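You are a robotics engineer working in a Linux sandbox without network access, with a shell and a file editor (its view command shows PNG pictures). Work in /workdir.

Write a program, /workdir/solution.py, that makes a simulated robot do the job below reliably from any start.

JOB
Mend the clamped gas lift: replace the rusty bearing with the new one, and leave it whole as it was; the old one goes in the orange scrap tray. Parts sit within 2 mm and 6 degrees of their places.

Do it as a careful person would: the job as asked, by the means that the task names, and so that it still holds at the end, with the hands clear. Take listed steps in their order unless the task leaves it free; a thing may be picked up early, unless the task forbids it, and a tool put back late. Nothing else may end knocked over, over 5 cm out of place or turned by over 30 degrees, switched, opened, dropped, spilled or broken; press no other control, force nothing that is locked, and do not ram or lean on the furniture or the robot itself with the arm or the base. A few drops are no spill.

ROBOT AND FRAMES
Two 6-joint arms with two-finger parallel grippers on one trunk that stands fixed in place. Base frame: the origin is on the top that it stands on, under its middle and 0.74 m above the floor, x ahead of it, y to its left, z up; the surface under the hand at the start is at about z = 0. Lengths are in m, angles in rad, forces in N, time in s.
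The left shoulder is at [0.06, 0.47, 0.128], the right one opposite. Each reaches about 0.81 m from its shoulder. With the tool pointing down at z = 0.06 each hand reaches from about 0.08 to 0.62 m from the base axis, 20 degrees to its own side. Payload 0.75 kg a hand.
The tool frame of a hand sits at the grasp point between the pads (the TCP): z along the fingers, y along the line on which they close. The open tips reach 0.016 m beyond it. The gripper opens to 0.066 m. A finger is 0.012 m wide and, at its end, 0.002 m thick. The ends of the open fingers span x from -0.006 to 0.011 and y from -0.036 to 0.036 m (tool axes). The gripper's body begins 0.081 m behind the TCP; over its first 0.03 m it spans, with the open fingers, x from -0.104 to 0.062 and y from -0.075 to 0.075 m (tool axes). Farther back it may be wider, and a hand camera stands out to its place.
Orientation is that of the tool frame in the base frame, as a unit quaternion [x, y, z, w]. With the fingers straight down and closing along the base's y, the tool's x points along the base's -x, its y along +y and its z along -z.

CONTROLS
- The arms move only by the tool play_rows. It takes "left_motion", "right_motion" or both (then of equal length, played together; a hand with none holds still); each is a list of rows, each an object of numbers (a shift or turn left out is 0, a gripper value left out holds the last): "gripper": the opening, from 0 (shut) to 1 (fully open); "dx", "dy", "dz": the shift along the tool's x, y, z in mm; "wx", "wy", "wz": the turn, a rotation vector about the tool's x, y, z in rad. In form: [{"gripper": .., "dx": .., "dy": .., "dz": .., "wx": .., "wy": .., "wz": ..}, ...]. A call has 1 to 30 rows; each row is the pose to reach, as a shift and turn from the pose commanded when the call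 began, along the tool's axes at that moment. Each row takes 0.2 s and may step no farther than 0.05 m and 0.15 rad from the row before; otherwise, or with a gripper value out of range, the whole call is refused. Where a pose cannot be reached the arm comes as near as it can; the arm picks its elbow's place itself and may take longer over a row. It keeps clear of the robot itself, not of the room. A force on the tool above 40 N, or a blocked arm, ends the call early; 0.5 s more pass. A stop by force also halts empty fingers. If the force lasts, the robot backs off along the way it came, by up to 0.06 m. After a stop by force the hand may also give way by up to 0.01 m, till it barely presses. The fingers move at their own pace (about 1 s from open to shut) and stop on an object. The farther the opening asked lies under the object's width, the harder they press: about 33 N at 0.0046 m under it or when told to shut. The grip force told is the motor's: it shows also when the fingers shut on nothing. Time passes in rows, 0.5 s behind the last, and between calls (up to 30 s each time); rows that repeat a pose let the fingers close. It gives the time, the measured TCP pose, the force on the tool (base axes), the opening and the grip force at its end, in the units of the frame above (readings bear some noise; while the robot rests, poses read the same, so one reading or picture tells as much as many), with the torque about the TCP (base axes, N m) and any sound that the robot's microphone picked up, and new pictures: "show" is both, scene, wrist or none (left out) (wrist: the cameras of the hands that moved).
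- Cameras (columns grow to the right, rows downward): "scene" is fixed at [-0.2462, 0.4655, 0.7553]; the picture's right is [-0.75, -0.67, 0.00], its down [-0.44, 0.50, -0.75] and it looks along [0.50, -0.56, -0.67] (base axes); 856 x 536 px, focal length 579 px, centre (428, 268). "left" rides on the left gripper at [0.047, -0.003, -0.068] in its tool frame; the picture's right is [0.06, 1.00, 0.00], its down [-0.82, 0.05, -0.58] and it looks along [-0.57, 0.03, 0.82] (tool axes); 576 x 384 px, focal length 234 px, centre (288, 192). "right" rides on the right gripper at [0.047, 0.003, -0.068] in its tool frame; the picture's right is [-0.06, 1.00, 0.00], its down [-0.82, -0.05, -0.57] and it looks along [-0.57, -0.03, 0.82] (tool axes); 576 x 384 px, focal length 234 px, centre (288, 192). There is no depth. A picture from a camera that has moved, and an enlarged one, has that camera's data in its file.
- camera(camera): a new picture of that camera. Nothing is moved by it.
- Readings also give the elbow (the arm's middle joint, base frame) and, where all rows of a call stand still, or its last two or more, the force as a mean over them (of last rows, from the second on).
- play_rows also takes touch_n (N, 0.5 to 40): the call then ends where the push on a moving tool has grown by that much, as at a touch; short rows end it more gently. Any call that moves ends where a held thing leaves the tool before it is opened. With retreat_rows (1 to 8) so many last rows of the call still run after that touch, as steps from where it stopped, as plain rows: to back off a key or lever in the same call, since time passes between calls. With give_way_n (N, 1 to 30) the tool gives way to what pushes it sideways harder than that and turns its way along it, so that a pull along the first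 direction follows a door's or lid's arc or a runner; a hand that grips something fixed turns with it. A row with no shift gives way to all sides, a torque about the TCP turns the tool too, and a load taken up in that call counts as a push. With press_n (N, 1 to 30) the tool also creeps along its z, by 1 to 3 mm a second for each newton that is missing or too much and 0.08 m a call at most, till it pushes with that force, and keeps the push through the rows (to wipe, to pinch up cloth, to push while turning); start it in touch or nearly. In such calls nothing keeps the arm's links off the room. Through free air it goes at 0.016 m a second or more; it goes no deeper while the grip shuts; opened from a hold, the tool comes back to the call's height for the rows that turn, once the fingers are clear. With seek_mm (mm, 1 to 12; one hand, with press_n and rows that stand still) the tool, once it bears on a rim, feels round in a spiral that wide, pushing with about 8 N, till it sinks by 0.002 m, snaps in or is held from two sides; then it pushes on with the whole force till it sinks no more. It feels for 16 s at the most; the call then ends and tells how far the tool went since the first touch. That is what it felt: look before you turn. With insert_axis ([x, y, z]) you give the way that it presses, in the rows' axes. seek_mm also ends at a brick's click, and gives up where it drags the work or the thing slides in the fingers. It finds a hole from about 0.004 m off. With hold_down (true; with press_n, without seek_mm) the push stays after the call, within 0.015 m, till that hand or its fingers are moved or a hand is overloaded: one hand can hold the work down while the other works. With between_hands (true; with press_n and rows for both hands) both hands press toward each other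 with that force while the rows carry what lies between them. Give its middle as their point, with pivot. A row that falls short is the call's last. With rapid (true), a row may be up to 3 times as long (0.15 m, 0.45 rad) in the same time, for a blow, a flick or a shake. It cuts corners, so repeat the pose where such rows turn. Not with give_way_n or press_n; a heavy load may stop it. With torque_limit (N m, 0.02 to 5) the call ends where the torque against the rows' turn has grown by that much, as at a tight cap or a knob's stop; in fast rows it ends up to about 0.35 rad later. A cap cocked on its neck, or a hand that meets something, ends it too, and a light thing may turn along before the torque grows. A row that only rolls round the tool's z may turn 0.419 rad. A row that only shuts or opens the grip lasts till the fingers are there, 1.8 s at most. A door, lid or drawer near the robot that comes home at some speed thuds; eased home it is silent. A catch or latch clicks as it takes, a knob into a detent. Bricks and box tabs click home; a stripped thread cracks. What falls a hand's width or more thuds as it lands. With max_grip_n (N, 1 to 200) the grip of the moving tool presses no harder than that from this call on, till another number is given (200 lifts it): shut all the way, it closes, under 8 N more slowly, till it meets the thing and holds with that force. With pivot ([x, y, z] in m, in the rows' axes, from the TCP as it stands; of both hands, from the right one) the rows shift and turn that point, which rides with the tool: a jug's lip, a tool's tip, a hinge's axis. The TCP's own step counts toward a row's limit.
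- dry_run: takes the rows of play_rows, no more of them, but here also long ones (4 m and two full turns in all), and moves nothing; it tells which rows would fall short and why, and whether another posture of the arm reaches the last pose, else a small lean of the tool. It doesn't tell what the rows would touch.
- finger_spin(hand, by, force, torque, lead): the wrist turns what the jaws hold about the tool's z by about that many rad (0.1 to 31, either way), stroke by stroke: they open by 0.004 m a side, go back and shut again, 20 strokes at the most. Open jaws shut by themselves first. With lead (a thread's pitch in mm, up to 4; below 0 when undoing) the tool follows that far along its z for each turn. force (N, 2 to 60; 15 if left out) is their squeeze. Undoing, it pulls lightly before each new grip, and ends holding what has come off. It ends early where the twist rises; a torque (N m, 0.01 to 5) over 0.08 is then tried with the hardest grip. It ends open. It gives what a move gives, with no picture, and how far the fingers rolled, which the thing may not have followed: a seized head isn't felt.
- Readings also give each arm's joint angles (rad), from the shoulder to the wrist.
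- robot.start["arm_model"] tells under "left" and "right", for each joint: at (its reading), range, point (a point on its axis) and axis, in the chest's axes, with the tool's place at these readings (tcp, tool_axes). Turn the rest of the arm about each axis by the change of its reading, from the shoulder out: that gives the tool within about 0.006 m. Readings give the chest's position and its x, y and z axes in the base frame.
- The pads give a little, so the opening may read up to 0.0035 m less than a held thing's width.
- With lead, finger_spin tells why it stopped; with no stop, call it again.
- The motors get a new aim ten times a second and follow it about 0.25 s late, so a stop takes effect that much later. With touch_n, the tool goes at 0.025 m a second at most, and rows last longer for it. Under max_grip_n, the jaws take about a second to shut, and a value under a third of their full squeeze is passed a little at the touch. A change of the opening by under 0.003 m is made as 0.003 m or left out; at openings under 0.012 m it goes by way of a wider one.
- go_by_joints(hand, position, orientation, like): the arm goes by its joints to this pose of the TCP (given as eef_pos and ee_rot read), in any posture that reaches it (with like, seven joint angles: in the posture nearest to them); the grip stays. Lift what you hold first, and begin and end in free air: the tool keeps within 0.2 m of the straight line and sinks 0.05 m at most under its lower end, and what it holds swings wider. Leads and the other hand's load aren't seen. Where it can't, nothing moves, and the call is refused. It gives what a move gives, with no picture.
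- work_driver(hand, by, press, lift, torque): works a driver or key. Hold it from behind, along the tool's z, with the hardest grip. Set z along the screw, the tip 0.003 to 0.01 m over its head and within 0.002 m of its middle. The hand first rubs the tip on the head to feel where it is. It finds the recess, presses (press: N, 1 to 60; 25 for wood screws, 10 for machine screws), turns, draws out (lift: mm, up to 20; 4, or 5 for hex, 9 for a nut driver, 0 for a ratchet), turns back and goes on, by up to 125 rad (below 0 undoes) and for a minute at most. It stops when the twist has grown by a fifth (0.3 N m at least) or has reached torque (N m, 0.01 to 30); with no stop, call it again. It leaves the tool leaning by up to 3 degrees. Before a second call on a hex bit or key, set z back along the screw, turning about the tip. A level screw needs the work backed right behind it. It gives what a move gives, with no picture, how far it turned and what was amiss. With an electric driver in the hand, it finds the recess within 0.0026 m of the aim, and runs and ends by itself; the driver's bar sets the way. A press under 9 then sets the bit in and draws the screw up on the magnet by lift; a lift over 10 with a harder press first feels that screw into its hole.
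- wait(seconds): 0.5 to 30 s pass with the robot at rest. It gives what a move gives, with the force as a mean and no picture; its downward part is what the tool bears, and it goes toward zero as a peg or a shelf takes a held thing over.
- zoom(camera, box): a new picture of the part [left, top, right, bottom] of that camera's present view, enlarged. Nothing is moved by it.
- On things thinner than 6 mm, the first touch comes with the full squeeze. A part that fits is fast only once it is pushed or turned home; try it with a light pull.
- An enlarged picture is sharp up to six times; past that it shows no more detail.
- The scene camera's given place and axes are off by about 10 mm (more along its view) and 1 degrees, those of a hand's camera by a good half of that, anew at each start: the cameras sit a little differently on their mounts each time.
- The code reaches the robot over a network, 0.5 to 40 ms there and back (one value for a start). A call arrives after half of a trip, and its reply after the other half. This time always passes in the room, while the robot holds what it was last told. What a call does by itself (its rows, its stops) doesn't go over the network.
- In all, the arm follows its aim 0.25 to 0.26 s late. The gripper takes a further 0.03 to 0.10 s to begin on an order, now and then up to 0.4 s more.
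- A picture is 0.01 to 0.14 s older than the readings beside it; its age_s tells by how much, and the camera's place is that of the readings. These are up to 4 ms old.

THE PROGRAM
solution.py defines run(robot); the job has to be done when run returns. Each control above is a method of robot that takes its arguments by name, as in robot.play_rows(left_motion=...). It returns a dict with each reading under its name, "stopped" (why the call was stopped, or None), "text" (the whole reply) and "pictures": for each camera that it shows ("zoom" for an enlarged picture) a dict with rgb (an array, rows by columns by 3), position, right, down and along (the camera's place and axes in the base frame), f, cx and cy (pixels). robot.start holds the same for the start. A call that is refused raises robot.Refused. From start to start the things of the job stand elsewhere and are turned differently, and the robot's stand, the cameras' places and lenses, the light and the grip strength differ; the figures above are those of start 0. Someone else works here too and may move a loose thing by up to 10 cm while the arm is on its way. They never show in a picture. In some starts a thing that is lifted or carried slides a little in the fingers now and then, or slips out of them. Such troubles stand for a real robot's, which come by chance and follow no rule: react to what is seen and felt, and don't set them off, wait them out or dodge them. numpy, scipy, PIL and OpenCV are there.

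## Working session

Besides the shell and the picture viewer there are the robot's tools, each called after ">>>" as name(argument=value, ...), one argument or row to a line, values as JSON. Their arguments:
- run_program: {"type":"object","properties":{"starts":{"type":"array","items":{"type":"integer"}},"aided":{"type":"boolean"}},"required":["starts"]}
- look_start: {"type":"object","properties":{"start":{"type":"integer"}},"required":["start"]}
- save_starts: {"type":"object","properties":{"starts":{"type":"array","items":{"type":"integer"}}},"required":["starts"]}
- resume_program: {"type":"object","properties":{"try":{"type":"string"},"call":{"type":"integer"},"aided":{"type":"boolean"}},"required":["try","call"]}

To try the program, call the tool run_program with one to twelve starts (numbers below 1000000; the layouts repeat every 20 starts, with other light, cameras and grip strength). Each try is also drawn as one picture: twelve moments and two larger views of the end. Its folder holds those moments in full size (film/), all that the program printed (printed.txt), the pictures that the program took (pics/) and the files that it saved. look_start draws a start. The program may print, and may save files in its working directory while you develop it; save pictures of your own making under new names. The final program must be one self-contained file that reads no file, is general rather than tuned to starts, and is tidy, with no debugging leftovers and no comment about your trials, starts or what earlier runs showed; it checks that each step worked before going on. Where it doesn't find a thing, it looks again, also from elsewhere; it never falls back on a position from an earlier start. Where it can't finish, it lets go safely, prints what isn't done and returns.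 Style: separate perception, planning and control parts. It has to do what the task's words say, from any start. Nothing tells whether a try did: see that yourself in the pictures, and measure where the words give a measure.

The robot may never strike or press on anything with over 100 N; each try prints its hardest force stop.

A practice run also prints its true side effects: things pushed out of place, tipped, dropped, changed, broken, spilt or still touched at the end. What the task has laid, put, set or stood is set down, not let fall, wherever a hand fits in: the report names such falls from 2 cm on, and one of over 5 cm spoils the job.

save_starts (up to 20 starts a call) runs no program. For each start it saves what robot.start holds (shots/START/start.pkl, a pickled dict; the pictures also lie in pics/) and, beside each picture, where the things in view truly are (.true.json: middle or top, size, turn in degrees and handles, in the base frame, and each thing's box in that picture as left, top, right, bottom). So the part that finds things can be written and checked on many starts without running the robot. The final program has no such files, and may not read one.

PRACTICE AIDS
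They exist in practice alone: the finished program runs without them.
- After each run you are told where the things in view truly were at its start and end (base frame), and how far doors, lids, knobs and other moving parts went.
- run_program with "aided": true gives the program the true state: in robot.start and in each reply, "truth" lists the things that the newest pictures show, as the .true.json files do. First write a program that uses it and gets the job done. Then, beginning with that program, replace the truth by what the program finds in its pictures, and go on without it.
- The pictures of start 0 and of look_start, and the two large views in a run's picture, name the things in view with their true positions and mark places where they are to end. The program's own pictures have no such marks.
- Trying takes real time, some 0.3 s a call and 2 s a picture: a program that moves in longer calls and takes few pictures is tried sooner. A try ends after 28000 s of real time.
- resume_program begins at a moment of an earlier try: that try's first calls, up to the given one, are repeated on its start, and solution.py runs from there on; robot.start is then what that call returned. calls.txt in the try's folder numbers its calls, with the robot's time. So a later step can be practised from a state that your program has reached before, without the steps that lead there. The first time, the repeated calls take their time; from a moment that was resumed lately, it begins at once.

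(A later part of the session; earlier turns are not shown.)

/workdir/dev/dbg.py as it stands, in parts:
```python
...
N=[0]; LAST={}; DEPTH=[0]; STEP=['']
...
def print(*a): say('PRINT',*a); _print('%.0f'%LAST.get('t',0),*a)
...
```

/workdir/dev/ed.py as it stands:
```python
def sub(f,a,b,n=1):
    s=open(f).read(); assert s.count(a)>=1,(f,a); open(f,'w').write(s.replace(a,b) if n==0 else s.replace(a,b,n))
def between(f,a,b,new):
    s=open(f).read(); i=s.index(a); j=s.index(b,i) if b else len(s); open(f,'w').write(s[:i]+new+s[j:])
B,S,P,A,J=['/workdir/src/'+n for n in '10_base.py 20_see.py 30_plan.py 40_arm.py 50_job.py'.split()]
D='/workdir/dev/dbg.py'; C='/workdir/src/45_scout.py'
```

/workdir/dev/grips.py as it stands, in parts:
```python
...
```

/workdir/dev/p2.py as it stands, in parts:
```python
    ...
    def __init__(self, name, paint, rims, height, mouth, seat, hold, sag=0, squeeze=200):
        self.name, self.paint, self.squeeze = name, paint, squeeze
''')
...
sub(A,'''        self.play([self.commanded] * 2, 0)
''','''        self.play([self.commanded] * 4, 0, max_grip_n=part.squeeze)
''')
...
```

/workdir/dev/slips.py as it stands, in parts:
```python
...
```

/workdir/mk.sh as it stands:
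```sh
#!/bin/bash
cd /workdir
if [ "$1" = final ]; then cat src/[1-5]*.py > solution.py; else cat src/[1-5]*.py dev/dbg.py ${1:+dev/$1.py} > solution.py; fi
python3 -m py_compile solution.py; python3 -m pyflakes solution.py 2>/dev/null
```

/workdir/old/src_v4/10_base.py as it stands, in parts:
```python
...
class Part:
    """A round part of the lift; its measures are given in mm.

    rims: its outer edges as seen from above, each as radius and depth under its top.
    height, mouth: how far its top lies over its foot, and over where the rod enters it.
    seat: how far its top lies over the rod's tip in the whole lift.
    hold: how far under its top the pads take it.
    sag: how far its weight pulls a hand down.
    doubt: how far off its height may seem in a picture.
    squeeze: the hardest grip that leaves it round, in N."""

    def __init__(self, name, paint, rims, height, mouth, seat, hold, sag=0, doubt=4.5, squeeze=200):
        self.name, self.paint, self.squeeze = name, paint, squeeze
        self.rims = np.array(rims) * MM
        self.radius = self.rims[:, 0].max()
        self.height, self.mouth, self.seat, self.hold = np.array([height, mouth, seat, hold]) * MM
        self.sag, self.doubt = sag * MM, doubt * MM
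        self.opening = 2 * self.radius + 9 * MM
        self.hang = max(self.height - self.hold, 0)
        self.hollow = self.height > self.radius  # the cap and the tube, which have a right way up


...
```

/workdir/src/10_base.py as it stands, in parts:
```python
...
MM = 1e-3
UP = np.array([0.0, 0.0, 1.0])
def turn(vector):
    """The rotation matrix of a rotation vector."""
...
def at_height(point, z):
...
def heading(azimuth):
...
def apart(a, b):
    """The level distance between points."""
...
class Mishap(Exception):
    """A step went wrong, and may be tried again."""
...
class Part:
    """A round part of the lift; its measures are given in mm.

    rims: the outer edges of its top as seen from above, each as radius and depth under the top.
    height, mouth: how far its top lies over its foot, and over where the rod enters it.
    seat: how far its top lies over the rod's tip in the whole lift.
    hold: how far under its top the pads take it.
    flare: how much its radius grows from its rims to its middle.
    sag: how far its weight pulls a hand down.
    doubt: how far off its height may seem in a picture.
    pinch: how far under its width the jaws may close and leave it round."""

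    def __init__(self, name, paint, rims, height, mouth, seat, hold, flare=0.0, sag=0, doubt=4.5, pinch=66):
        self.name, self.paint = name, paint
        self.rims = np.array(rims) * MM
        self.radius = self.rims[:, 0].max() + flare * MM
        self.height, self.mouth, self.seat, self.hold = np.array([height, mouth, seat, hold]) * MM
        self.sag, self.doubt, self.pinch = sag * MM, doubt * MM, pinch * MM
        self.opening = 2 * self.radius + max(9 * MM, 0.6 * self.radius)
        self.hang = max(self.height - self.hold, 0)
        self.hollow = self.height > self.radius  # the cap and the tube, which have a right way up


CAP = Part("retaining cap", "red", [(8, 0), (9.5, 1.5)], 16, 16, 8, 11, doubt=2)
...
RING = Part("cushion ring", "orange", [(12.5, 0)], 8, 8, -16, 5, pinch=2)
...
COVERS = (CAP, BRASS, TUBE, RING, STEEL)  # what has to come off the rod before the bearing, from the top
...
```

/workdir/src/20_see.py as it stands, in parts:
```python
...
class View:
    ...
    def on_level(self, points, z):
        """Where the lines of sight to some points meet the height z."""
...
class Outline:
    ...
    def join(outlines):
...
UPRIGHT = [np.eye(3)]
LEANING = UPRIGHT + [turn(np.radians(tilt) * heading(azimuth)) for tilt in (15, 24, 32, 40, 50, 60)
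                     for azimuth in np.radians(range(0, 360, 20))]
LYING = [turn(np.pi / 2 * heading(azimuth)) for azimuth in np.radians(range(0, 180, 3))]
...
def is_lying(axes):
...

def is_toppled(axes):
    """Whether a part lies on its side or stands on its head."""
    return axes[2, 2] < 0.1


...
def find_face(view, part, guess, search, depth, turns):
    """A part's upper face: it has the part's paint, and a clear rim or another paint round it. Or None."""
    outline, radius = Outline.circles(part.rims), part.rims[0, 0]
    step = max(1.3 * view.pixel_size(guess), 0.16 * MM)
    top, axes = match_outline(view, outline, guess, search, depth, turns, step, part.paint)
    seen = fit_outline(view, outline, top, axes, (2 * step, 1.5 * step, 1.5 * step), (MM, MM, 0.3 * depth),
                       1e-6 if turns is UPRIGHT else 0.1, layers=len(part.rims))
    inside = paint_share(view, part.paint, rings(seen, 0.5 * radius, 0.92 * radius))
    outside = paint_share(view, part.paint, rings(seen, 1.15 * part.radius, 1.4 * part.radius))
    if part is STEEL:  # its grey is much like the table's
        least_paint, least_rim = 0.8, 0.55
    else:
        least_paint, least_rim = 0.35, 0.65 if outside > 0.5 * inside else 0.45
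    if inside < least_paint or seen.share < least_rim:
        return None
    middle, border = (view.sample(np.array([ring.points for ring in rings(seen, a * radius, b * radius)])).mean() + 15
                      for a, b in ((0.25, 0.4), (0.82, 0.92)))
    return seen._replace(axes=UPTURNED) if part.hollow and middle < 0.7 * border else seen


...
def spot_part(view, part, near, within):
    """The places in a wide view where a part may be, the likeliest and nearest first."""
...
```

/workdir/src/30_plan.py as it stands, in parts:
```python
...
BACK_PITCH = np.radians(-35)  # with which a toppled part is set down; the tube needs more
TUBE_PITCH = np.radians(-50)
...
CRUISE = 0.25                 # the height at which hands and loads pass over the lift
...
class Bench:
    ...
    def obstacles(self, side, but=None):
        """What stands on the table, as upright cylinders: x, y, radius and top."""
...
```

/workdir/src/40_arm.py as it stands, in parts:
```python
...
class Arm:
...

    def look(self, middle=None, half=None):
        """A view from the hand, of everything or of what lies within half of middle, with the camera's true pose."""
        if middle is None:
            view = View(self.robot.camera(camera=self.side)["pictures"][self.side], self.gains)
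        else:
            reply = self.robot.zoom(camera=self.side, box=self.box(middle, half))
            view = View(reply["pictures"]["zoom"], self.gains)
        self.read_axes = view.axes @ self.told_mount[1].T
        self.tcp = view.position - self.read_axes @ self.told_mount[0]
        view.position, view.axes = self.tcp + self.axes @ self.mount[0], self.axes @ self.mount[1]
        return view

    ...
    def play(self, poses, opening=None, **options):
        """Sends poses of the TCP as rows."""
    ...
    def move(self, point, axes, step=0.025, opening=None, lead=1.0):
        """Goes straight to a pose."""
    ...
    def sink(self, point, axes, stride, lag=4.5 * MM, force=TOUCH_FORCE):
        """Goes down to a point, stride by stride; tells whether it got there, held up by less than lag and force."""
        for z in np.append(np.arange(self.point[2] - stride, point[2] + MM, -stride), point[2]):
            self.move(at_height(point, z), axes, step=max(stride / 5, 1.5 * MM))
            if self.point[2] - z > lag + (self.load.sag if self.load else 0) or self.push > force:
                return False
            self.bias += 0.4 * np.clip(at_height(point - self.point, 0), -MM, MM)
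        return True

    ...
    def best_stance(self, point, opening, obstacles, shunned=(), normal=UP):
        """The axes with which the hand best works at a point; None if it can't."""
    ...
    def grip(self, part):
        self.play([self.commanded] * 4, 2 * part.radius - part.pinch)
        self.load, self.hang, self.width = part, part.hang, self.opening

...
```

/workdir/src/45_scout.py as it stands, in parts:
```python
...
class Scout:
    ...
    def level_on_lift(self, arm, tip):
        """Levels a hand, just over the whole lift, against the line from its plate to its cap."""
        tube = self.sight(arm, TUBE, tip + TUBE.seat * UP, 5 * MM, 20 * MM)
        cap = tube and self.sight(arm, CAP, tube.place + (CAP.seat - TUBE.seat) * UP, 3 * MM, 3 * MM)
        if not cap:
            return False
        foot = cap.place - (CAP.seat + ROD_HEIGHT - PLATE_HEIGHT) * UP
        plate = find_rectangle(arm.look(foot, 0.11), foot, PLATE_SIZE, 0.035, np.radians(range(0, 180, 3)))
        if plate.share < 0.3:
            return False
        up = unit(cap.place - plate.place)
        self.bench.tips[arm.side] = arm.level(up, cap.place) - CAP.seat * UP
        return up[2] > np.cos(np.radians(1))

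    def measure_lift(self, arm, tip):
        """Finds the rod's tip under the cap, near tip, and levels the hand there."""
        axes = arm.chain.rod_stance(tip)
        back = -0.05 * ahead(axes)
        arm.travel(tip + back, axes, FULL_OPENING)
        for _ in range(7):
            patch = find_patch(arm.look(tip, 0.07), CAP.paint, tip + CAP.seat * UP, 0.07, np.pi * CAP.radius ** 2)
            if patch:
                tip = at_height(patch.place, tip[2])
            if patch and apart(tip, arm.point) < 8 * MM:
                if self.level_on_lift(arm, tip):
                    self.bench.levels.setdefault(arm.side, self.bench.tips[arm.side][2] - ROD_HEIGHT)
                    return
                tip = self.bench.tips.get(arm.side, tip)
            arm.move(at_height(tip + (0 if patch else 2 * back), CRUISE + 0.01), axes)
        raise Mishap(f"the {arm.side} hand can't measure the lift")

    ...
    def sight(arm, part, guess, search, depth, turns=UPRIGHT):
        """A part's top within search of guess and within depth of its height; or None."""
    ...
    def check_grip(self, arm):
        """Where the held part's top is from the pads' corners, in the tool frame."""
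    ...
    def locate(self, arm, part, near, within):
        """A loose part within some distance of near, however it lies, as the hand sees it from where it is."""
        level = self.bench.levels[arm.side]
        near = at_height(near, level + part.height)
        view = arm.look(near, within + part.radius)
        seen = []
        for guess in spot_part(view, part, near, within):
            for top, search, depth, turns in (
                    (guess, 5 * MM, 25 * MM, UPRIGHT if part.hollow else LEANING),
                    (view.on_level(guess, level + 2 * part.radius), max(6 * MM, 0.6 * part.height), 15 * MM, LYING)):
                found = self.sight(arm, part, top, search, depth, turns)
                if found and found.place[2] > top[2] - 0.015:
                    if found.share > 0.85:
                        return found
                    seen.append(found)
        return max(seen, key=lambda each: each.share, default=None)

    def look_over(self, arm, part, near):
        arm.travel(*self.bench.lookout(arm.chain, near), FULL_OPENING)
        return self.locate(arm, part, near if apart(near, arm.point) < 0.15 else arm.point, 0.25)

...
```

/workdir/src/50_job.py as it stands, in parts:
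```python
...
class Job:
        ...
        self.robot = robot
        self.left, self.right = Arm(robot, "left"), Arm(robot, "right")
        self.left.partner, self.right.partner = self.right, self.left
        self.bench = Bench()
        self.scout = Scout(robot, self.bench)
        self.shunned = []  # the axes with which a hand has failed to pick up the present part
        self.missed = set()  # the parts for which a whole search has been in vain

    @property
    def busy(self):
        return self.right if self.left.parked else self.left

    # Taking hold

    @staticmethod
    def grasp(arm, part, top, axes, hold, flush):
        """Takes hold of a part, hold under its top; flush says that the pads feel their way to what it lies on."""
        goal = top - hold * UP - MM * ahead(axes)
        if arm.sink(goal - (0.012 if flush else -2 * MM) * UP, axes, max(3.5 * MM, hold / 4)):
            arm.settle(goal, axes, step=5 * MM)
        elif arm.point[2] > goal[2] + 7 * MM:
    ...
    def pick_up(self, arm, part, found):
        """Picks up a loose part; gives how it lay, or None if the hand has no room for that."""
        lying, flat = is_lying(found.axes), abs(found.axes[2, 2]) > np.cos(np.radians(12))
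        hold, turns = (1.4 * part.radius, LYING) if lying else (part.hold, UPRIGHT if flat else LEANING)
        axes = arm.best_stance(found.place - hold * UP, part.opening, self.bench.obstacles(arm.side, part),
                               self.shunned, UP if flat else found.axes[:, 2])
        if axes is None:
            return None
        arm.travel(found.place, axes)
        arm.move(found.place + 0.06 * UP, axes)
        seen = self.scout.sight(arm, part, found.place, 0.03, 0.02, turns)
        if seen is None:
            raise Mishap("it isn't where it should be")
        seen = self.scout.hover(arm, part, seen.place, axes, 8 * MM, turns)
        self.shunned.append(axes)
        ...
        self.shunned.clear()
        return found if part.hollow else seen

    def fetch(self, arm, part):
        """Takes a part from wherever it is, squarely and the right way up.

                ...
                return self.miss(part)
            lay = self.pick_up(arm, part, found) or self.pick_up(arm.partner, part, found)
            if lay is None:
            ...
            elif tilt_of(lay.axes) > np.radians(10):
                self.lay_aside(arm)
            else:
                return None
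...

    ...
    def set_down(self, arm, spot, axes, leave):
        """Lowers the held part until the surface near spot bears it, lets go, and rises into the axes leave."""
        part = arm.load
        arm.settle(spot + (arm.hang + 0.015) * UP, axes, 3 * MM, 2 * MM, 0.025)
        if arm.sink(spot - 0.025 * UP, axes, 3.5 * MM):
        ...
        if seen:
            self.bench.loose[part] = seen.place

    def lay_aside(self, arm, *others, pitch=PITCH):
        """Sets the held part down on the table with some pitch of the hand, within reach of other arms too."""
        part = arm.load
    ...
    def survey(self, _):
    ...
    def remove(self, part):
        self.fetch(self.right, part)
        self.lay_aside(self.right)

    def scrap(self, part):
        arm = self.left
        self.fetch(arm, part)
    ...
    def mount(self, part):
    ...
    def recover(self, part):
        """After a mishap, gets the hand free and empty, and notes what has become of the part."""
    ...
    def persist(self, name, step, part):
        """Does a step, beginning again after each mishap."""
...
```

```bash
cd /workdir && python3 - <<'E'
import sys; sys.path.insert(0,'/workdir/dev')
from ed import *
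sub(B,'''    pinch: how far under its width the jaws may close and leave it round."""''','''    squeeze: the hardest grip that leaves it round, in N."""''')
sub(B,'doubt=4.5, pinch=66):','doubt=4.5, squeeze=200):')
sub(B,'self.name, self.paint = name, paint','self.name, self.paint, self.squeeze = name, paint, squeeze')
sub(B,'self.sag, self.doubt, self.pinch = sag * MM, doubt * MM, pinch * MM','self.sag, self.doubt = sag * MM, doubt * MM')
sub(B,'[(12.5, 0)], 8, 8, -16, 5, pinch=2)','[(12.3, 0), (12.6, 0.3)], 8, 8, -16, 5, squeeze=5)')
sub(A,'self.play([self.commanded] * 4, 2 * part.radius - part.pinch)','self.play([self.commanded] * 4, 0, max_grip_n=part.squeeze)')
sub(S,'''LEANING = UPRIGHT + [turn(np.radians(tilt) * heading(azimuth)) for tilt in (15, 24, 32, 40, 50, 60)
                     for azimuth in np.radians(range(0, 360, 20))]''','''LEANING = [turn(np.radians(tilt) * heading(azimuth)) for tilt in (22, 31, 40, 50, 60)
           for azimuth in np.radians(range(0, 360, 20))]''')
sub(S,'least_paint, least_rim = 0.8, 0.55','least_paint, least_rim = 0.8, 0.6 if turns is UPRIGHT else 0.8')
sub(S,'0.35, 0.65 if outside > 0.5 * inside else 0.45','0.35, 0.7 if outside > 0.5 * inside else 0.58')
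between(C,'        for guess in spot_part','    def look_over','''        for guess in spot_part(view, part, near, within):
            poses = [(guess, 5 * MM, 25 * MM, turns) for turns in ([UPRIGHT] if part.hollow else [UPRIGHT, LEANING])]
            poses.append((view.on_level(guess, level + 2 * part.radius), 0.6 * part.height + 4 * MM, 15 * MM, LYING))
            for top, search, depth, turns in poses:
                found = self.sight(arm, part, top, search, depth, turns)
                if found and found.place[2] > top[2] - 0.015:
                    if found.share > 0.87:
                        return found
                    seen.append(found)
        return max(seen, key=lambda each: each.share, default=None)

''')
sub(S,'''def is_toppled(''','''def is_leaning(axes):
    return 0.1 <= abs(axes[2, 2]) < np.cos(np.radians(12))


def is_toppled(''')
between(J,'        lying, flat = is_lying','        if axes is None','''        lying = is_lying(found.axes)
        hold = 1.4 * part.radius if lying else part.hold
        turns = LYING if lying else LEANING if is_leaning(found.axes) else UPRIGHT
        axes = arm.best_stance(found.place - hold * UP, part.opening, self.bench.obstacles(arm.side, part),
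                               self.shunned, found.axes[:, 2])
''')
sub(J,'"""Picks up a loose part; gives how it lay, or None if the hand has no room for that."""','"""Picks up a loose part; tells whether the hand has room for that."""')
sub(J,'''        if axes is None:
            return None
''','''        if axes is None:
            return False
''')
sub(J,'return found if part.hollow else seen','return True')
between(J,'            lay = self.pick_up','                self.lay_aside(arm)\n            else','''            if not (self.pick_up(arm, part, found) or self.pick_up(arm.partner, part, found)):
                raise Mishap("no hand reaches it")
            if is_toppled(found.axes):
                self.lay_aside(self.busy, pitch=TUBE_PITCH if part is TUBE else BACK_PITCH)
            elif arm.partner.load:
                self.lay_aside(arm.partner, arm)
            elif is_leaning(found.axes):
''')
sub(J,'''        """Lowers the held part until the surface near spot bears it, lets go, and rises into the axes leave."""''','''        """Lowers the held part until the surface near spot bears it, lets go, and rises into the axes leave.

        Gives the part as it is then seen standing there, or None."""''')
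sub(J,'''            self.bench.loose[part] = seen.place

    def lay_aside''','''            self.bench.loose[part] = seen.place
        return seen

    def lay_aside''')
sub(J,'''        self.fetch(self.right, part)
        self.lay_aside(self.right)
''','''        self.fetch(self.right, part)
        if not self.lay_aside(self.right):
            del self.bench.loose[part]
            raise Mishap("it isn't where it was set down")
''')
sub(A,'''    def look(self, middle''','''    @property
    def eye(self):
        return self.tcp + self.axes @ self.mount[0]

    def look(self, middle''')
sub(A,'view.position, view.axes = self.tcp + self.axes @ self.mount[0], self.axes','view.position, view.axes = self.eye, self.axes')
sub(C,'if patch and apart(tip, arm.point) < 8 * MM:','if patch and apart(tip, arm.eye) < 6 * MM:')
sub(C,'arm.move(at_height(tip + (0 if patch else 2 * back), CRUISE + 0.01), axes)','arm.move(at_height(tip + (arm.point - arm.eye if patch else 2 * back), CRUISE + 0.015), axes)')
sub(C,'if plate.share < 0.3:','if plate.share < 0.4:')
E
cat > dev/e13.py <<'E'


def _run(robot):
    job=Job(robot); job.survey(None); arm=job.right
    for part in COVERS: job.persist('x',job.remove,part)
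    out=[]
    for k in range(5):
        for part in (STEEL,BRASS,CAP):
            try:
                job.fetch(arm,part); w=arm.opening; a=job.scout.check_grip(arm); p0=arm.point; ax=arm.axes; t0=LAST['t']
                for r in range(4):
                    arm.move(p0+[0,0,.06],ax); arm.move(p0+[0.02,-.03,.0],ax)
                b=job.scout.check_grip(arm)
                out.append('%s%.0f:%.1f'%(part.name[0],w*1e3,np.linalg.norm(a-b)*1e3))
                job.lay_aside(arm)
            except Mishap as m:
                out.append('%s:%s@%.0f'%(part.name[0],str(m)[-22:],LAST['t']))
                try: job.recover(part)
                except Mishap: pass
    print(' '.join(out))
E
./mk.sh e13
```

```text
(no output)
```

>>> run_program(
  starts=[54,23,33,37,38,10],
  aided=true,
)

```text
start 54: the program ran to its end; ended at 1306 s after 924 calls; force stops 0; side effects: none; picture: runs/027_start54/film.png
truly, at the start (base frame, m): new bearing middle [0.189, -0.174, 0.01], turned -79.0 degrees; outer tube middle [0.2, 0.0, 0.133], turned -90.0 degrees; brass washer middle [0.2, 0.0, 0.196], turned -90.0 degrees; retaining cap middle [0.2, 0.0, 0.207], turned -90.0 degrees; orange scrap tray top [0.226, 0.132, 0.004], turned -103.0 degrees; leaflet middle [0.476, 0.052, 0.133], turned -96.0 degrees
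truly, at the end (base frame, m): rubber bumper middle [0.2, 0.0, 0.135], turned -90.0 degrees; thrust washer middle [0.2, 0.0, 0.171], turned -91.0 degrees; new bearing middle [0.189, -0.174, 0.01], turned -79.0 degrees; thrust washer middle [0.472, -0.43, 0.002], turned -175.0 degrees; cushion ring middle [0.439, -0.512, 0.004], turned 173.0 degrees; outer tube middle [0.092, -0.067, 0.061], turned -72.0 degrees; brass washer middle [0.419, -0.464, 0.002], turned -179.0 degrees; retaining cap middle [0.498, -0.483, 0.008], turned -162.0 degrees; rusty bearing middle [0.2, 0.0, 0.176], turned -91.0 degrees; orange scrap tray top [0.226, 0.132, 0.004], turned -103.0 degrees; orange scrap tray middle [0.226, 0.132, 0.014], turned -103.0 degrees
1306 t26:0.1 b21:0.1 r18:0.1 t26:0.0 b21:0.1 r18:0.0 t26:0.7 b21:0.1 r18:0.0 t26:0.5 b21:0.1 r18:0.0 t26:0.2 b21:0.1 r18:0.1
1306 END cpu 32

start 23: the program ran to its end; ended at 1290 s after 936 calls; force stops 0; side effects: none; picture: runs/027_start23/film.png
truly, at the start (base frame, m): new bearing middle [0.287, -0.206, 0.015], turned -99.0 degrees; outer tube middle [0.3, 0.0, 0.133], turned -90.0 degrees; brass washer middle [0.3, 0.0, 0.196], turned -90.0 degrees; retaining cap middle [0.3, 0.0, 0.207], turned -90.0 degrees; orange scrap tray top [0.316, 0.17, 0.004], turned -65.0 degrees; orange scrap tray middle [0.316, 0.17, 0.014], turned -65.0 degrees
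truly, at the end (base frame, m): rubber bumper middle [0.3, 0.0, 0.135], turned -90.0 degrees; thrust washer middle [0.3, 0.0, 0.171], turned -95.0 degrees; new bearing middle [0.287, -0.206, 0.015], turned -99.0 degrees; thrust washer middle [0.489, -0.504, 0.002], turned 175.0 degrees; cushion ring middle [0.419, -0.424, 0.004], turned -153.0 degrees; outer tube middle [0.176, -0.032, 0.061], turned -82.0 degrees; brass washer middle [0.429, -0.483, 0.002], turned 177.0 degrees; retaining cap middle [0.48, -0.444, 0.008], turned -156.0 degrees; rusty bearing middle [0.3, 0.0, 0.176], turned -95.0 degrees; orange scrap tray top [0.316, 0.17, 0.004], turned -65.0 degrees; orange scrap tray middle [0.316, 0.17, 0.014], turned -65.0 degrees; leaflet middle [0.562, -0.053, 0.133], turned -91.0 degrees
1290 t26:0.1 b23:0.1 r17:0.1 t26:0.2 b21:0.1 r17:0.1 t26:0.1 b21:0.1 r17:0.1 t26:0.1 b21:0.1 r17:0.1 t26:0.3 b21:0.1 r17:0.1
1290 END cpu 31

start 33: the program ran to its end; ended at 1225 s after 878 calls; force stops 0; side effects: none; picture: runs/027_start33/film.png
truly, at the start (base frame, m): new bearing middle [0.283, -0.2, 0.01], turned -83.0 degrees; outer tube middle [0.3, 0.0, 0.133], turned -90.0 degrees; brass washer middle [0.3, 0.0, 0.196], turned -90.0 degrees; retaining cap middle [0.3, 0.0, 0.207], turned -90.0 degrees; orange scrap tray top [0.29, 0.212, 0.004], turned -113.0 degrees; orange scrap tray middle [0.29, 0.212, 0.014], turned -113.0 degrees
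truly, at the end (base frame, m): rubber bumper middle [0.3, 0.0, 0.135], turned -90.0 degrees; thrust washer middle [0.3, 0.0, 0.171], turned -89.0 degrees; new bearing middle [0.283, -0.2, 0.01], turned -83.0 degrees; outer tube middle [0.187, -0.046, 0.061], turned -81.0 degrees; brass washer middle [0.429, -0.474, 0.002], turned -143.0 degrees; retaining cap middle [0.49, -0.464, 0.008], turned -167.0 degrees; rusty bearing middle [0.3, 0.0, 0.176], turned -71.0 degrees; orange scrap tray top [0.29, 0.212, 0.004], turned -113.0 degrees; orange scrap tray middle [0.29, 0.212, 0.014], turned -113.0 degrees; leaflet middle [0.529, 0.119, 0.133], turned -87.0 degrees
1225 t26:0.2 b21:0.1 r18:0.1 t:n't where it should be@518 b21:0.1 r18:0.0 t26:0.1 b21:0.0 r18:0.0 t26:2.5 b21:0.1 r18:0.0 t26:0.2 b21:0.1 r18:0.0
1225 END cpu 51

start 37: the program ran to its end; ended at 1437 s after 971 calls; force stops 0; side effects: none; picture: runs/027_start37/film.png
truly, at the start (base frame, m): new bearing middle [0.283, -0.203, 0.01], turned -98.0 degrees; outer tube middle [0.3, 0.0, 0.133], turned -90.0 degrees; brass washer middle [0.3, 0.0, 0.196], turned -90.0 degrees; retaining cap middle [0.3, 0.0, 0.207], turned -90.0 degrees; orange scrap tray top [0.164, 0.195, 0.004], turned -86.0 degrees; orange scrap tray middle [0.164, 0.195, 0.014], turned -86.0 degrees
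truly, at the end (base frame, m): rubber bumper middle [0.3, 0.0, 0.135], turned -90.0 degrees; thrust washer middle [0.3, 0.0, 0.171], turned -97.0 degrees; new bearing middle [0.283, -0.203, 0.01], turned -98.0 degrees; outer tube middle [0.18, -0.042, 0.061], turned -87.0 degrees; brass washer middle [0.419, -0.471, 0.002], turned 178.0 degrees; retaining cap middle [0.475, -0.463, 0.008], turned -159.0 degrees; rusty bearing middle [0.3, 0.0, 0.176], turned -97.0 degrees; orange scrap tray top [0.164, 0.195, 0.004], turned -86.0 degrees; leaflet middle [0.451, 0.111, 0.133], turned -92.0 degrees; orange scrap tray middle [0.164, 0.195, 0.014], turned -86.0 degrees
1437 t28:0.3 b23:0.1 r18:0.1 t:ped out of the fingers@610 b21:0.1 r18:0.1 t26:0.2 t:ped out of the fingers@953 b21:0.1 b:ped out of the fingers@1014 r18:0.0 t:ped out of the fingers@1119 b21:0.1 r18:0.0 t26:0.1 b:ped out of the fingers@1363 r18:0.0
1437 END cpu 91

start 38: the program ran to its end; ended at 1786 s after 1202 calls; force stops 0; side effects: none; picture: runs/027_start38/film.png
truly, at the start (base frame, m): new bearing middle [0.255, -0.181, 0.01], turned -82.0 degrees; outer tube middle [0.3, 0.0, 0.133], turned -90.0 degrees; brass washer middle [0.3, 0.0, 0.196], turned -90.0 degrees; retaining cap middle [0.3, 0.0, 0.207], turned -90.0 degrees; orange scrap tray top [0.176, 0.133, 0.004], turned -81.0 degrees
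truly, at the end (base frame, m): rubber bumper middle [0.3, 0.0, 0.135], turned -90.0 degrees; thrust washer middle [0.3, 0.0, 0.171], turned -90.0 degrees; new bearing middle [0.255, -0.181, 0.01], turned -82.0 degrees; thrust washer middle [0.39, -0.505, 0.002], turned -102.0 degrees; cushion ring middle [0.41, -0.442, 0.004], turned -136.0 degrees; outer tube middle [0.182, -0.046, 0.061], turned -81.0 degrees; brass washer middle [0.446, -0.526, 0.002], turned -149.0 degrees; retaining cap middle [0.459, -0.474, 0.008], turned -160.0 degrees; rusty bearing middle [0.3, 0.0, 0.176], turned -91.0 degrees; orange scrap tray top [0.176, 0.133, 0.004], turned -81.0 degrees
1786 t25:0.1 b21:0.1 r18:0.1 t25:0.4 b21:0.1 r18:0.0 t25:0.3 b21:0.1 r18:0.1 t25:0.1 b21:0.0 r17:0.1 t25:0.3 b21:0.1 r17:0.0
1786 END cpu 157

start 10: the program ran to its end; ended at 1172 s after 848 calls; force stops 0; side effects: none; picture: runs/027_start10/film.png
truly, at the start (base frame, m): new bearing middle [0.273, -0.175, 0.01], turned -72.0 degrees; outer tube middle [0.3, 0.0, 0.133], turned -90.0 degrees; brass washer middle [0.3, 0.0, 0.196], turned -90.0 degrees; retaining cap middle [0.3, 0.0, 0.207], turned -90.0 degrees; orange scrap tray top [0.271, 0.154, 0.004], turned -123.0 degrees; orange scrap tray middle [0.271, 0.154, 0.014], turned -123.0 degrees
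truly, at the end (base frame, m): rubber bumper middle [0.3, 0.0, 0.135], turned -90.0 degrees; thrust washer middle [0.3, 0.0, 0.171], turned -86.0 degrees; new bearing middle [0.273, -0.175, 0.01], turned -72.0 degrees; thrust washer middle [0.507, -0.491, 0.002], turned -136.0 degrees; outer tube middle [0.187, -0.056, 0.061], turned -77.0 degrees; brass washer middle [0.452, -0.456, 0.002], turned -134.0 degrees; retaining cap middle [0.444, -0.517, 0.008], turned -162.0 degrees; rusty bearing middle [0.3, 0.0, 0.176], turned -83.0 degrees; orange scrap tray top [0.271, 0.154, 0.004], turned -123.0 degrees; orange scrap tray middle [0.271, 0.154, 0.014], turned -123.0 degrees
233 Trying to x: it has slipped out of the fingers
1172 t26:0.2 b21:0.0 r18:0.3 t25:0.7 b21:0.1 r18:0.1 t:ped out of the fingers@732 b21:0.9 r:n't where it should be@814 t25:0.7 b21:0.1 r18:0.1 t:ped out of the fingers@1038 b21:0.0 r18:0.0
1172 END cpu 29
```

```bash
cd /workdir && sed -i 's/\[:200\]/[:330]/' dev/grips.py; for n in thrust brass; do python3 dev/grips.py 027 $n; done; python3 dev/slips.py 027; for s in 10 33; do grep -A14 "grip 2[0-9]\.. [23]" runs/027_start$s/log.txt | grep check_grip | sed 's/  */ /g' | awk '{printf "%s:%s%s%s%s ",$1,$6,$7" ",$8" ",$9}' | cut -c1-900; echo; done
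```

```text
027_start10 T25.7/34[1,4.4] P25.7/33[1,3.7] P25.4/33[2,3.0] P25.4/33 SLIP P25.4/33[1,2.8] P25.4/33[2,3.0] SLIP
027_start23 T25.8/33[3,3.9] P25.5/33[1,1.8] P25.5/32[2,2.3] P25.5/33[-2,2.0] P25.5/33[-1,2.5] P25.5/33[1,2.8]
027_start33 T25.8/32[3,5.1] P25.5/32[2,3.5] P25.8/32[3,3.7] P25.5/32[3,3.1] P25.5/31[2,3.0]
027_start37 T27.8/26[1,4.2] P27.8/26 P27.6/26[1,2.7] P25.6/25[-5,1.8] SLIP P27.8/26 P25.6/26 P25.6/26[-2,2.8] SLIP P25.6/26[1,2.8] SLIP P25.6/26[1,3.1]
027_start38 T25.6/33[1,4.2] P25.6/33 P25.6/32 P25.4/34[1,2.2] P25.6/33 P25.4/33[2,2.2] P25.6/33 P25.6/33 P25.6/33 P25.6/33 P25.4/33[1,1.9] P25.4/33[0,1.9] P25.4/33[1,2.1]
027_start54 T25.9/22[3,5.3] P25.7/22[-1,2.6] P25.7/22[1,3.2] P25.7/22[-0,3.0] P25.7/22[-1,3.0] P25.9/22[4,3.9]
027_start10 T21.1/33[0,5.7] P21.1/33[1,4.5] P21.1/33[2,4.7] P21.1/33[2,4.7] P20.8/33[1,4.6] P21.1/33[2,4.8]
027_start23 T22.5/33[1,4.7] P22.8/33[-2,4.2] P21.3/33[-4,3.5] P21.3/33[-3,3.6] P21.0/33[-2,3.5] P21.0/33[-1,4.2]
027_start33 T22.4/32[1,4.7] P21.3/32[3,4.7] P21.3/32[3,4.6] P20.9/32[2,4.7] P21.3/32[3,4.6] P21.3/31[-0,4.6]
027_start37 T22.8/26[2,4.9] P22.8/26[1,4.5] P21.0/26[1,4.4] P21.2/26[-1,4.1] SLIP P21.0/26[1,4.5] P21.2/26[-1,4.5] SLIP
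027_start38 T22.5/33[0,5.1] P21.0/33[5,4.5] P21.0/33[1,3.8] P21.0/33[1,3.6] P21.0/33[1,3.7] P21.0/33[-0,3.6]
027_start54 T22.5/22[0,5.5] P21.2/22[-0,4.6] P21.1/22[1,4.7] P21.2/22[-1,4.6] P21.2/22[-2,4.7] P21.2/22[-1,4.8]
start10 232.2 TAKE_OFF grip 24.1/7.3 2.6s ago ['row 8']  
start10 731.0 PICK_UP grip 25.4/32.9 1.9s ago ['row 5']  thrust washer [0.3, 0.0, 0.171] tilt 2
start10 1037.3 PICK_UP grip 25.4/32.9 11.6s ago ['row 4']  thrust washer [0.507, -0.491, 0.002] tilt 0
start37 609.2 PICK_UP grip 25.6/25.4 6.8s ago ['row 3']  thrust washer [0.468, -0.552, 0.002] tilt 0
start37 952.1 SET_DOWN grip 25.6/26.3 20.0s ago ['row 6'] thud thrust washer [0.442, -0.523, 0.002] tilt 0
start37 1013.4 SET_DOWN grip 21.2/25.8 20.6s ago ['row 10']  brass washer [0.413, -0.471, 0.002] tilt 0
start37 1118.4 PICK_UP grip 25.6/25.7 4.0s ago ['row 5']  thrust washer [0.447, -0.521, 0.002] tilt 0
start37 1361.9 PICK_UP grip 21.2/25.6 4.0s ago ['row 4']  brass washer [0.419, -0.471, 0.002] tilt 0
133.4:[2.9 0.4 -4.9] 318.0:[3. 0.2 -3.3] 368.8:[3. 0.1 -2.5] 433.0:[3.5 0.1 -3.2] 547.6:[3.2 -0. -1.6] 608.0:[3.8 0.1 -3.2] 774.1:[4.1 0.1 -3.1] 840.8:[2.7 -0.1 -1.7] 901.0:[3.4 0.1 -3.4] 1027.6:[3.3 0. -1.6] 1082.7:[3.7 0.1 -3.4] 

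134.6:[2.9 0.2 -3.8] 285.5:[5.1 0.1 -3. 340.3:[3.8 0. -1.8] 403.8:[5.3 0.1 -2.4] 559.4:[4.5 0.1 -2.7] 686.9:[4.9 -0. -1.5] 755.3:[3.7 0. -3.3] 873.6:[4.2 -0.1 -1.2] 937.9:[4.5 0.1 -2.7] 1063.2:[3.4 -0. -1.5] 1133.5:[2.3 0. -4. 1146.1:[2.4 0. -4.1] 
```

```bash
cd /workdir && ls && wc -l src/* && cat mk.sh && ./mk.sh && wc -l solution.py
```

```text
__pycache__
dev
m.png
mk.sh
mont.py
old
pics
runs
shots
solution.py
src
start0
  117 src/10_base.py
  392 src/20_see.py
  270 src/30_plan.py
  222 src/40_arm.py
  215 src/45_scout.py
  271 src/50_job.py
 1487 total
#!/bin/bash
cd /workdir
if [ "$1" = final ]; then cat src/[1-5]*.py > solution.py; else cat src/[1-5]*.py dev/dbg.py ${1:+dev/$1.py} > solution.py; fi
python3 -m py_compile solution.py; python3 -m pyflakes solution.py 2>/dev/null
```

```bash
cd /workdir && cat src/10_base.py 2>/dev/null || cat src/10_base*
```

```text
"""Mends a clamped gas lift: takes it apart, swaps the rusty bearing for the new one and builds it up again.

The file has six parts: the things of the job, perception, planning, control, scouting, and the job's steps.
Both hands work leaning forward, so that their cameras look straight down past the pads.
"""
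from collections import namedtuple
from contextlib import suppress
from itertools import islice

import cv2
import numpy as np
from scipy import ndimage
from scipy.spatial.transform import Rotation

MM = 1e-3
UP = np.array([0.0, 0.0, 1.0])


def turn(vector):
    """The rotation matrix of a rotation vector."""
    return cv2.Rodrigues(np.asarray(vector, float))[0]


def turn_of(matrix):
    """The rotation vector of a rotation matrix."""
    return Rotation.from_matrix(matrix).as_rotvec()


def unit(vectors):
    return vectors / np.linalg.norm(vectors, axis=-1, keepdims=True)


def wrap(angle):
    return (angle + np.pi) % (2 * np.pi) - np.pi


def at_height(point, z):
    return np.array([point[0], point[1], z])


def heading(azimuth):
    return np.array([np.cos(azimuth), np.sin(azimuth), 0.0])


def apart(a, b):
    """The level distance between points."""
    return np.linalg.norm((np.asarray(a) - b)[..., :2], axis=-1)


class Mishap(Exception):
    """A step went wrong, and may be tried again."""


class Failure(Exception):
    """The job can't go on."""


# ---------------------------------------------------------------------------------------------------------
# The things of the job
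# ---------------------------------------------------------------------------------------------------------

class Part:
    """A round part of the lift; its measures are given in mm.

    rims: the outer edges of its top as seen from above, each as radius and depth under the top.
    height, mouth: how far its top lies over its foot, and over where the rod enters it.
    seat: how far its top lies over the rod's tip in the whole lift.
    hold: how far under its top the pads take it.
    flare: how much its radius grows from its rims to its middle.
    sag: how far its weight pulls a hand down.
    doubt: how far off its height may seem in a picture.
    squeeze: the hardest grip that leaves it round, in N."""

    def __init__(self, name, paint, rims, height, mouth, seat, hold, flare=0.0, sag=0, doubt=4.5, squeeze=200):
        self.name, self.paint, self.squeeze = name, paint, squeeze
        self.rims = np.array(rims) * MM
        self.radius = self.rims[:, 0].max() + flare * MM
        self.height, self.mouth, self.seat, self.hold = np.array([height, mouth, seat, hold]) * MM
        self.sag, self.doubt = sag * MM, doubt * MM
        self.opening = 2 * self.radius + max(9 * MM, 0.6 * self.radius)
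        self.hang = max(self.height - self.hold, 0)
        self.hollow = self.height > self.radius  # the cap and the tube, which have a right way up


CAP = Part("retaining cap", "red", [(8, 0), (9.5, 1.5)], 16, 16, 8, 11, doubt=2)
BRASS = Part("brass washer", "brass", [(11.7, 0), (12, 0.3)], 4, 4, -9, 4)
TUBE = Part("outer tube", "black", [(23.5, 0.8)], 121, 3, -13, 48, flare=1.5, sag=3, doubt=2)
RING = Part("cushion ring", "orange", [(12.3, 0), (12.6, 0.3)], 8, 8, -16, 5, squeeze=5)
STEEL = Part("thrust washer", "steel", [(14.2, 0), (14.5, 0.3)], 3, 3, -24, 4.5)
RUSTY = Part("rusty bearing", "rust", [(13, 0)], 6, 5, -28, 4)
NEW = Part("new bearing", "green", [(13, 0)], 6, 5, -28, 4)

COVERS = (CAP, BRASS, TUBE, RING, STEEL)  # what has to come off the rod before the bearing, from the top

ROD_HEIGHT = 0.207
PLATE_SIZE, PLATE_HEIGHT = (0.12, 0.08), 8 * MM
BOARD_SIZE, BOARD_HEIGHT = (0.17, 0.09), 6 * MM
PEGS = np.array([(x, y, 0) for x in (-0.05, 0, 0.05) for y in (-0.025, 0.025)])
TRAY_SIZE, TRAY_HEIGHT, TRAY_FLOOR = (0.13, 0.10), 28 * MM, 4 * MM
LEAFLET_HEIGHT = 0.27
TRUNK = (0, 0, 0.055, 1)  # x, y, radius and top

TABLE_COLOUR = np.array([0.59, 0.65, 0.72])
PAINTS = {  # the ranges of hue, saturation and value, in a light that gives the table its colour
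    "red": ((-15, 10), (0.5, 1), (0.2, 9)),
    "orange": ((11, 33), (0.62, 1), (0.25, 9)),
    "rust": ((10, 28), (0.4, 0.8), (0.1, 0.85)),
    "brass": ((33, 56), (0.58, 1), (0.1, 9)),
    "wood": ((24, 50), (0.28, 0.66), (0.25, 9)),
    "green": ((85, 170), (0.18, 1), (0.15, 9)),
    "steel": ((-60, 300), (0, 0.3), (0.1, 9)),
    "black": ((-60, 300), (0, 1), (0, 0.33)),
    "paper": ((-30, 90), (0, 0.25), (0.55, 9)),
    "table": ((185, 235), (0.07, 0.45), (0.42, 9)),
}
```

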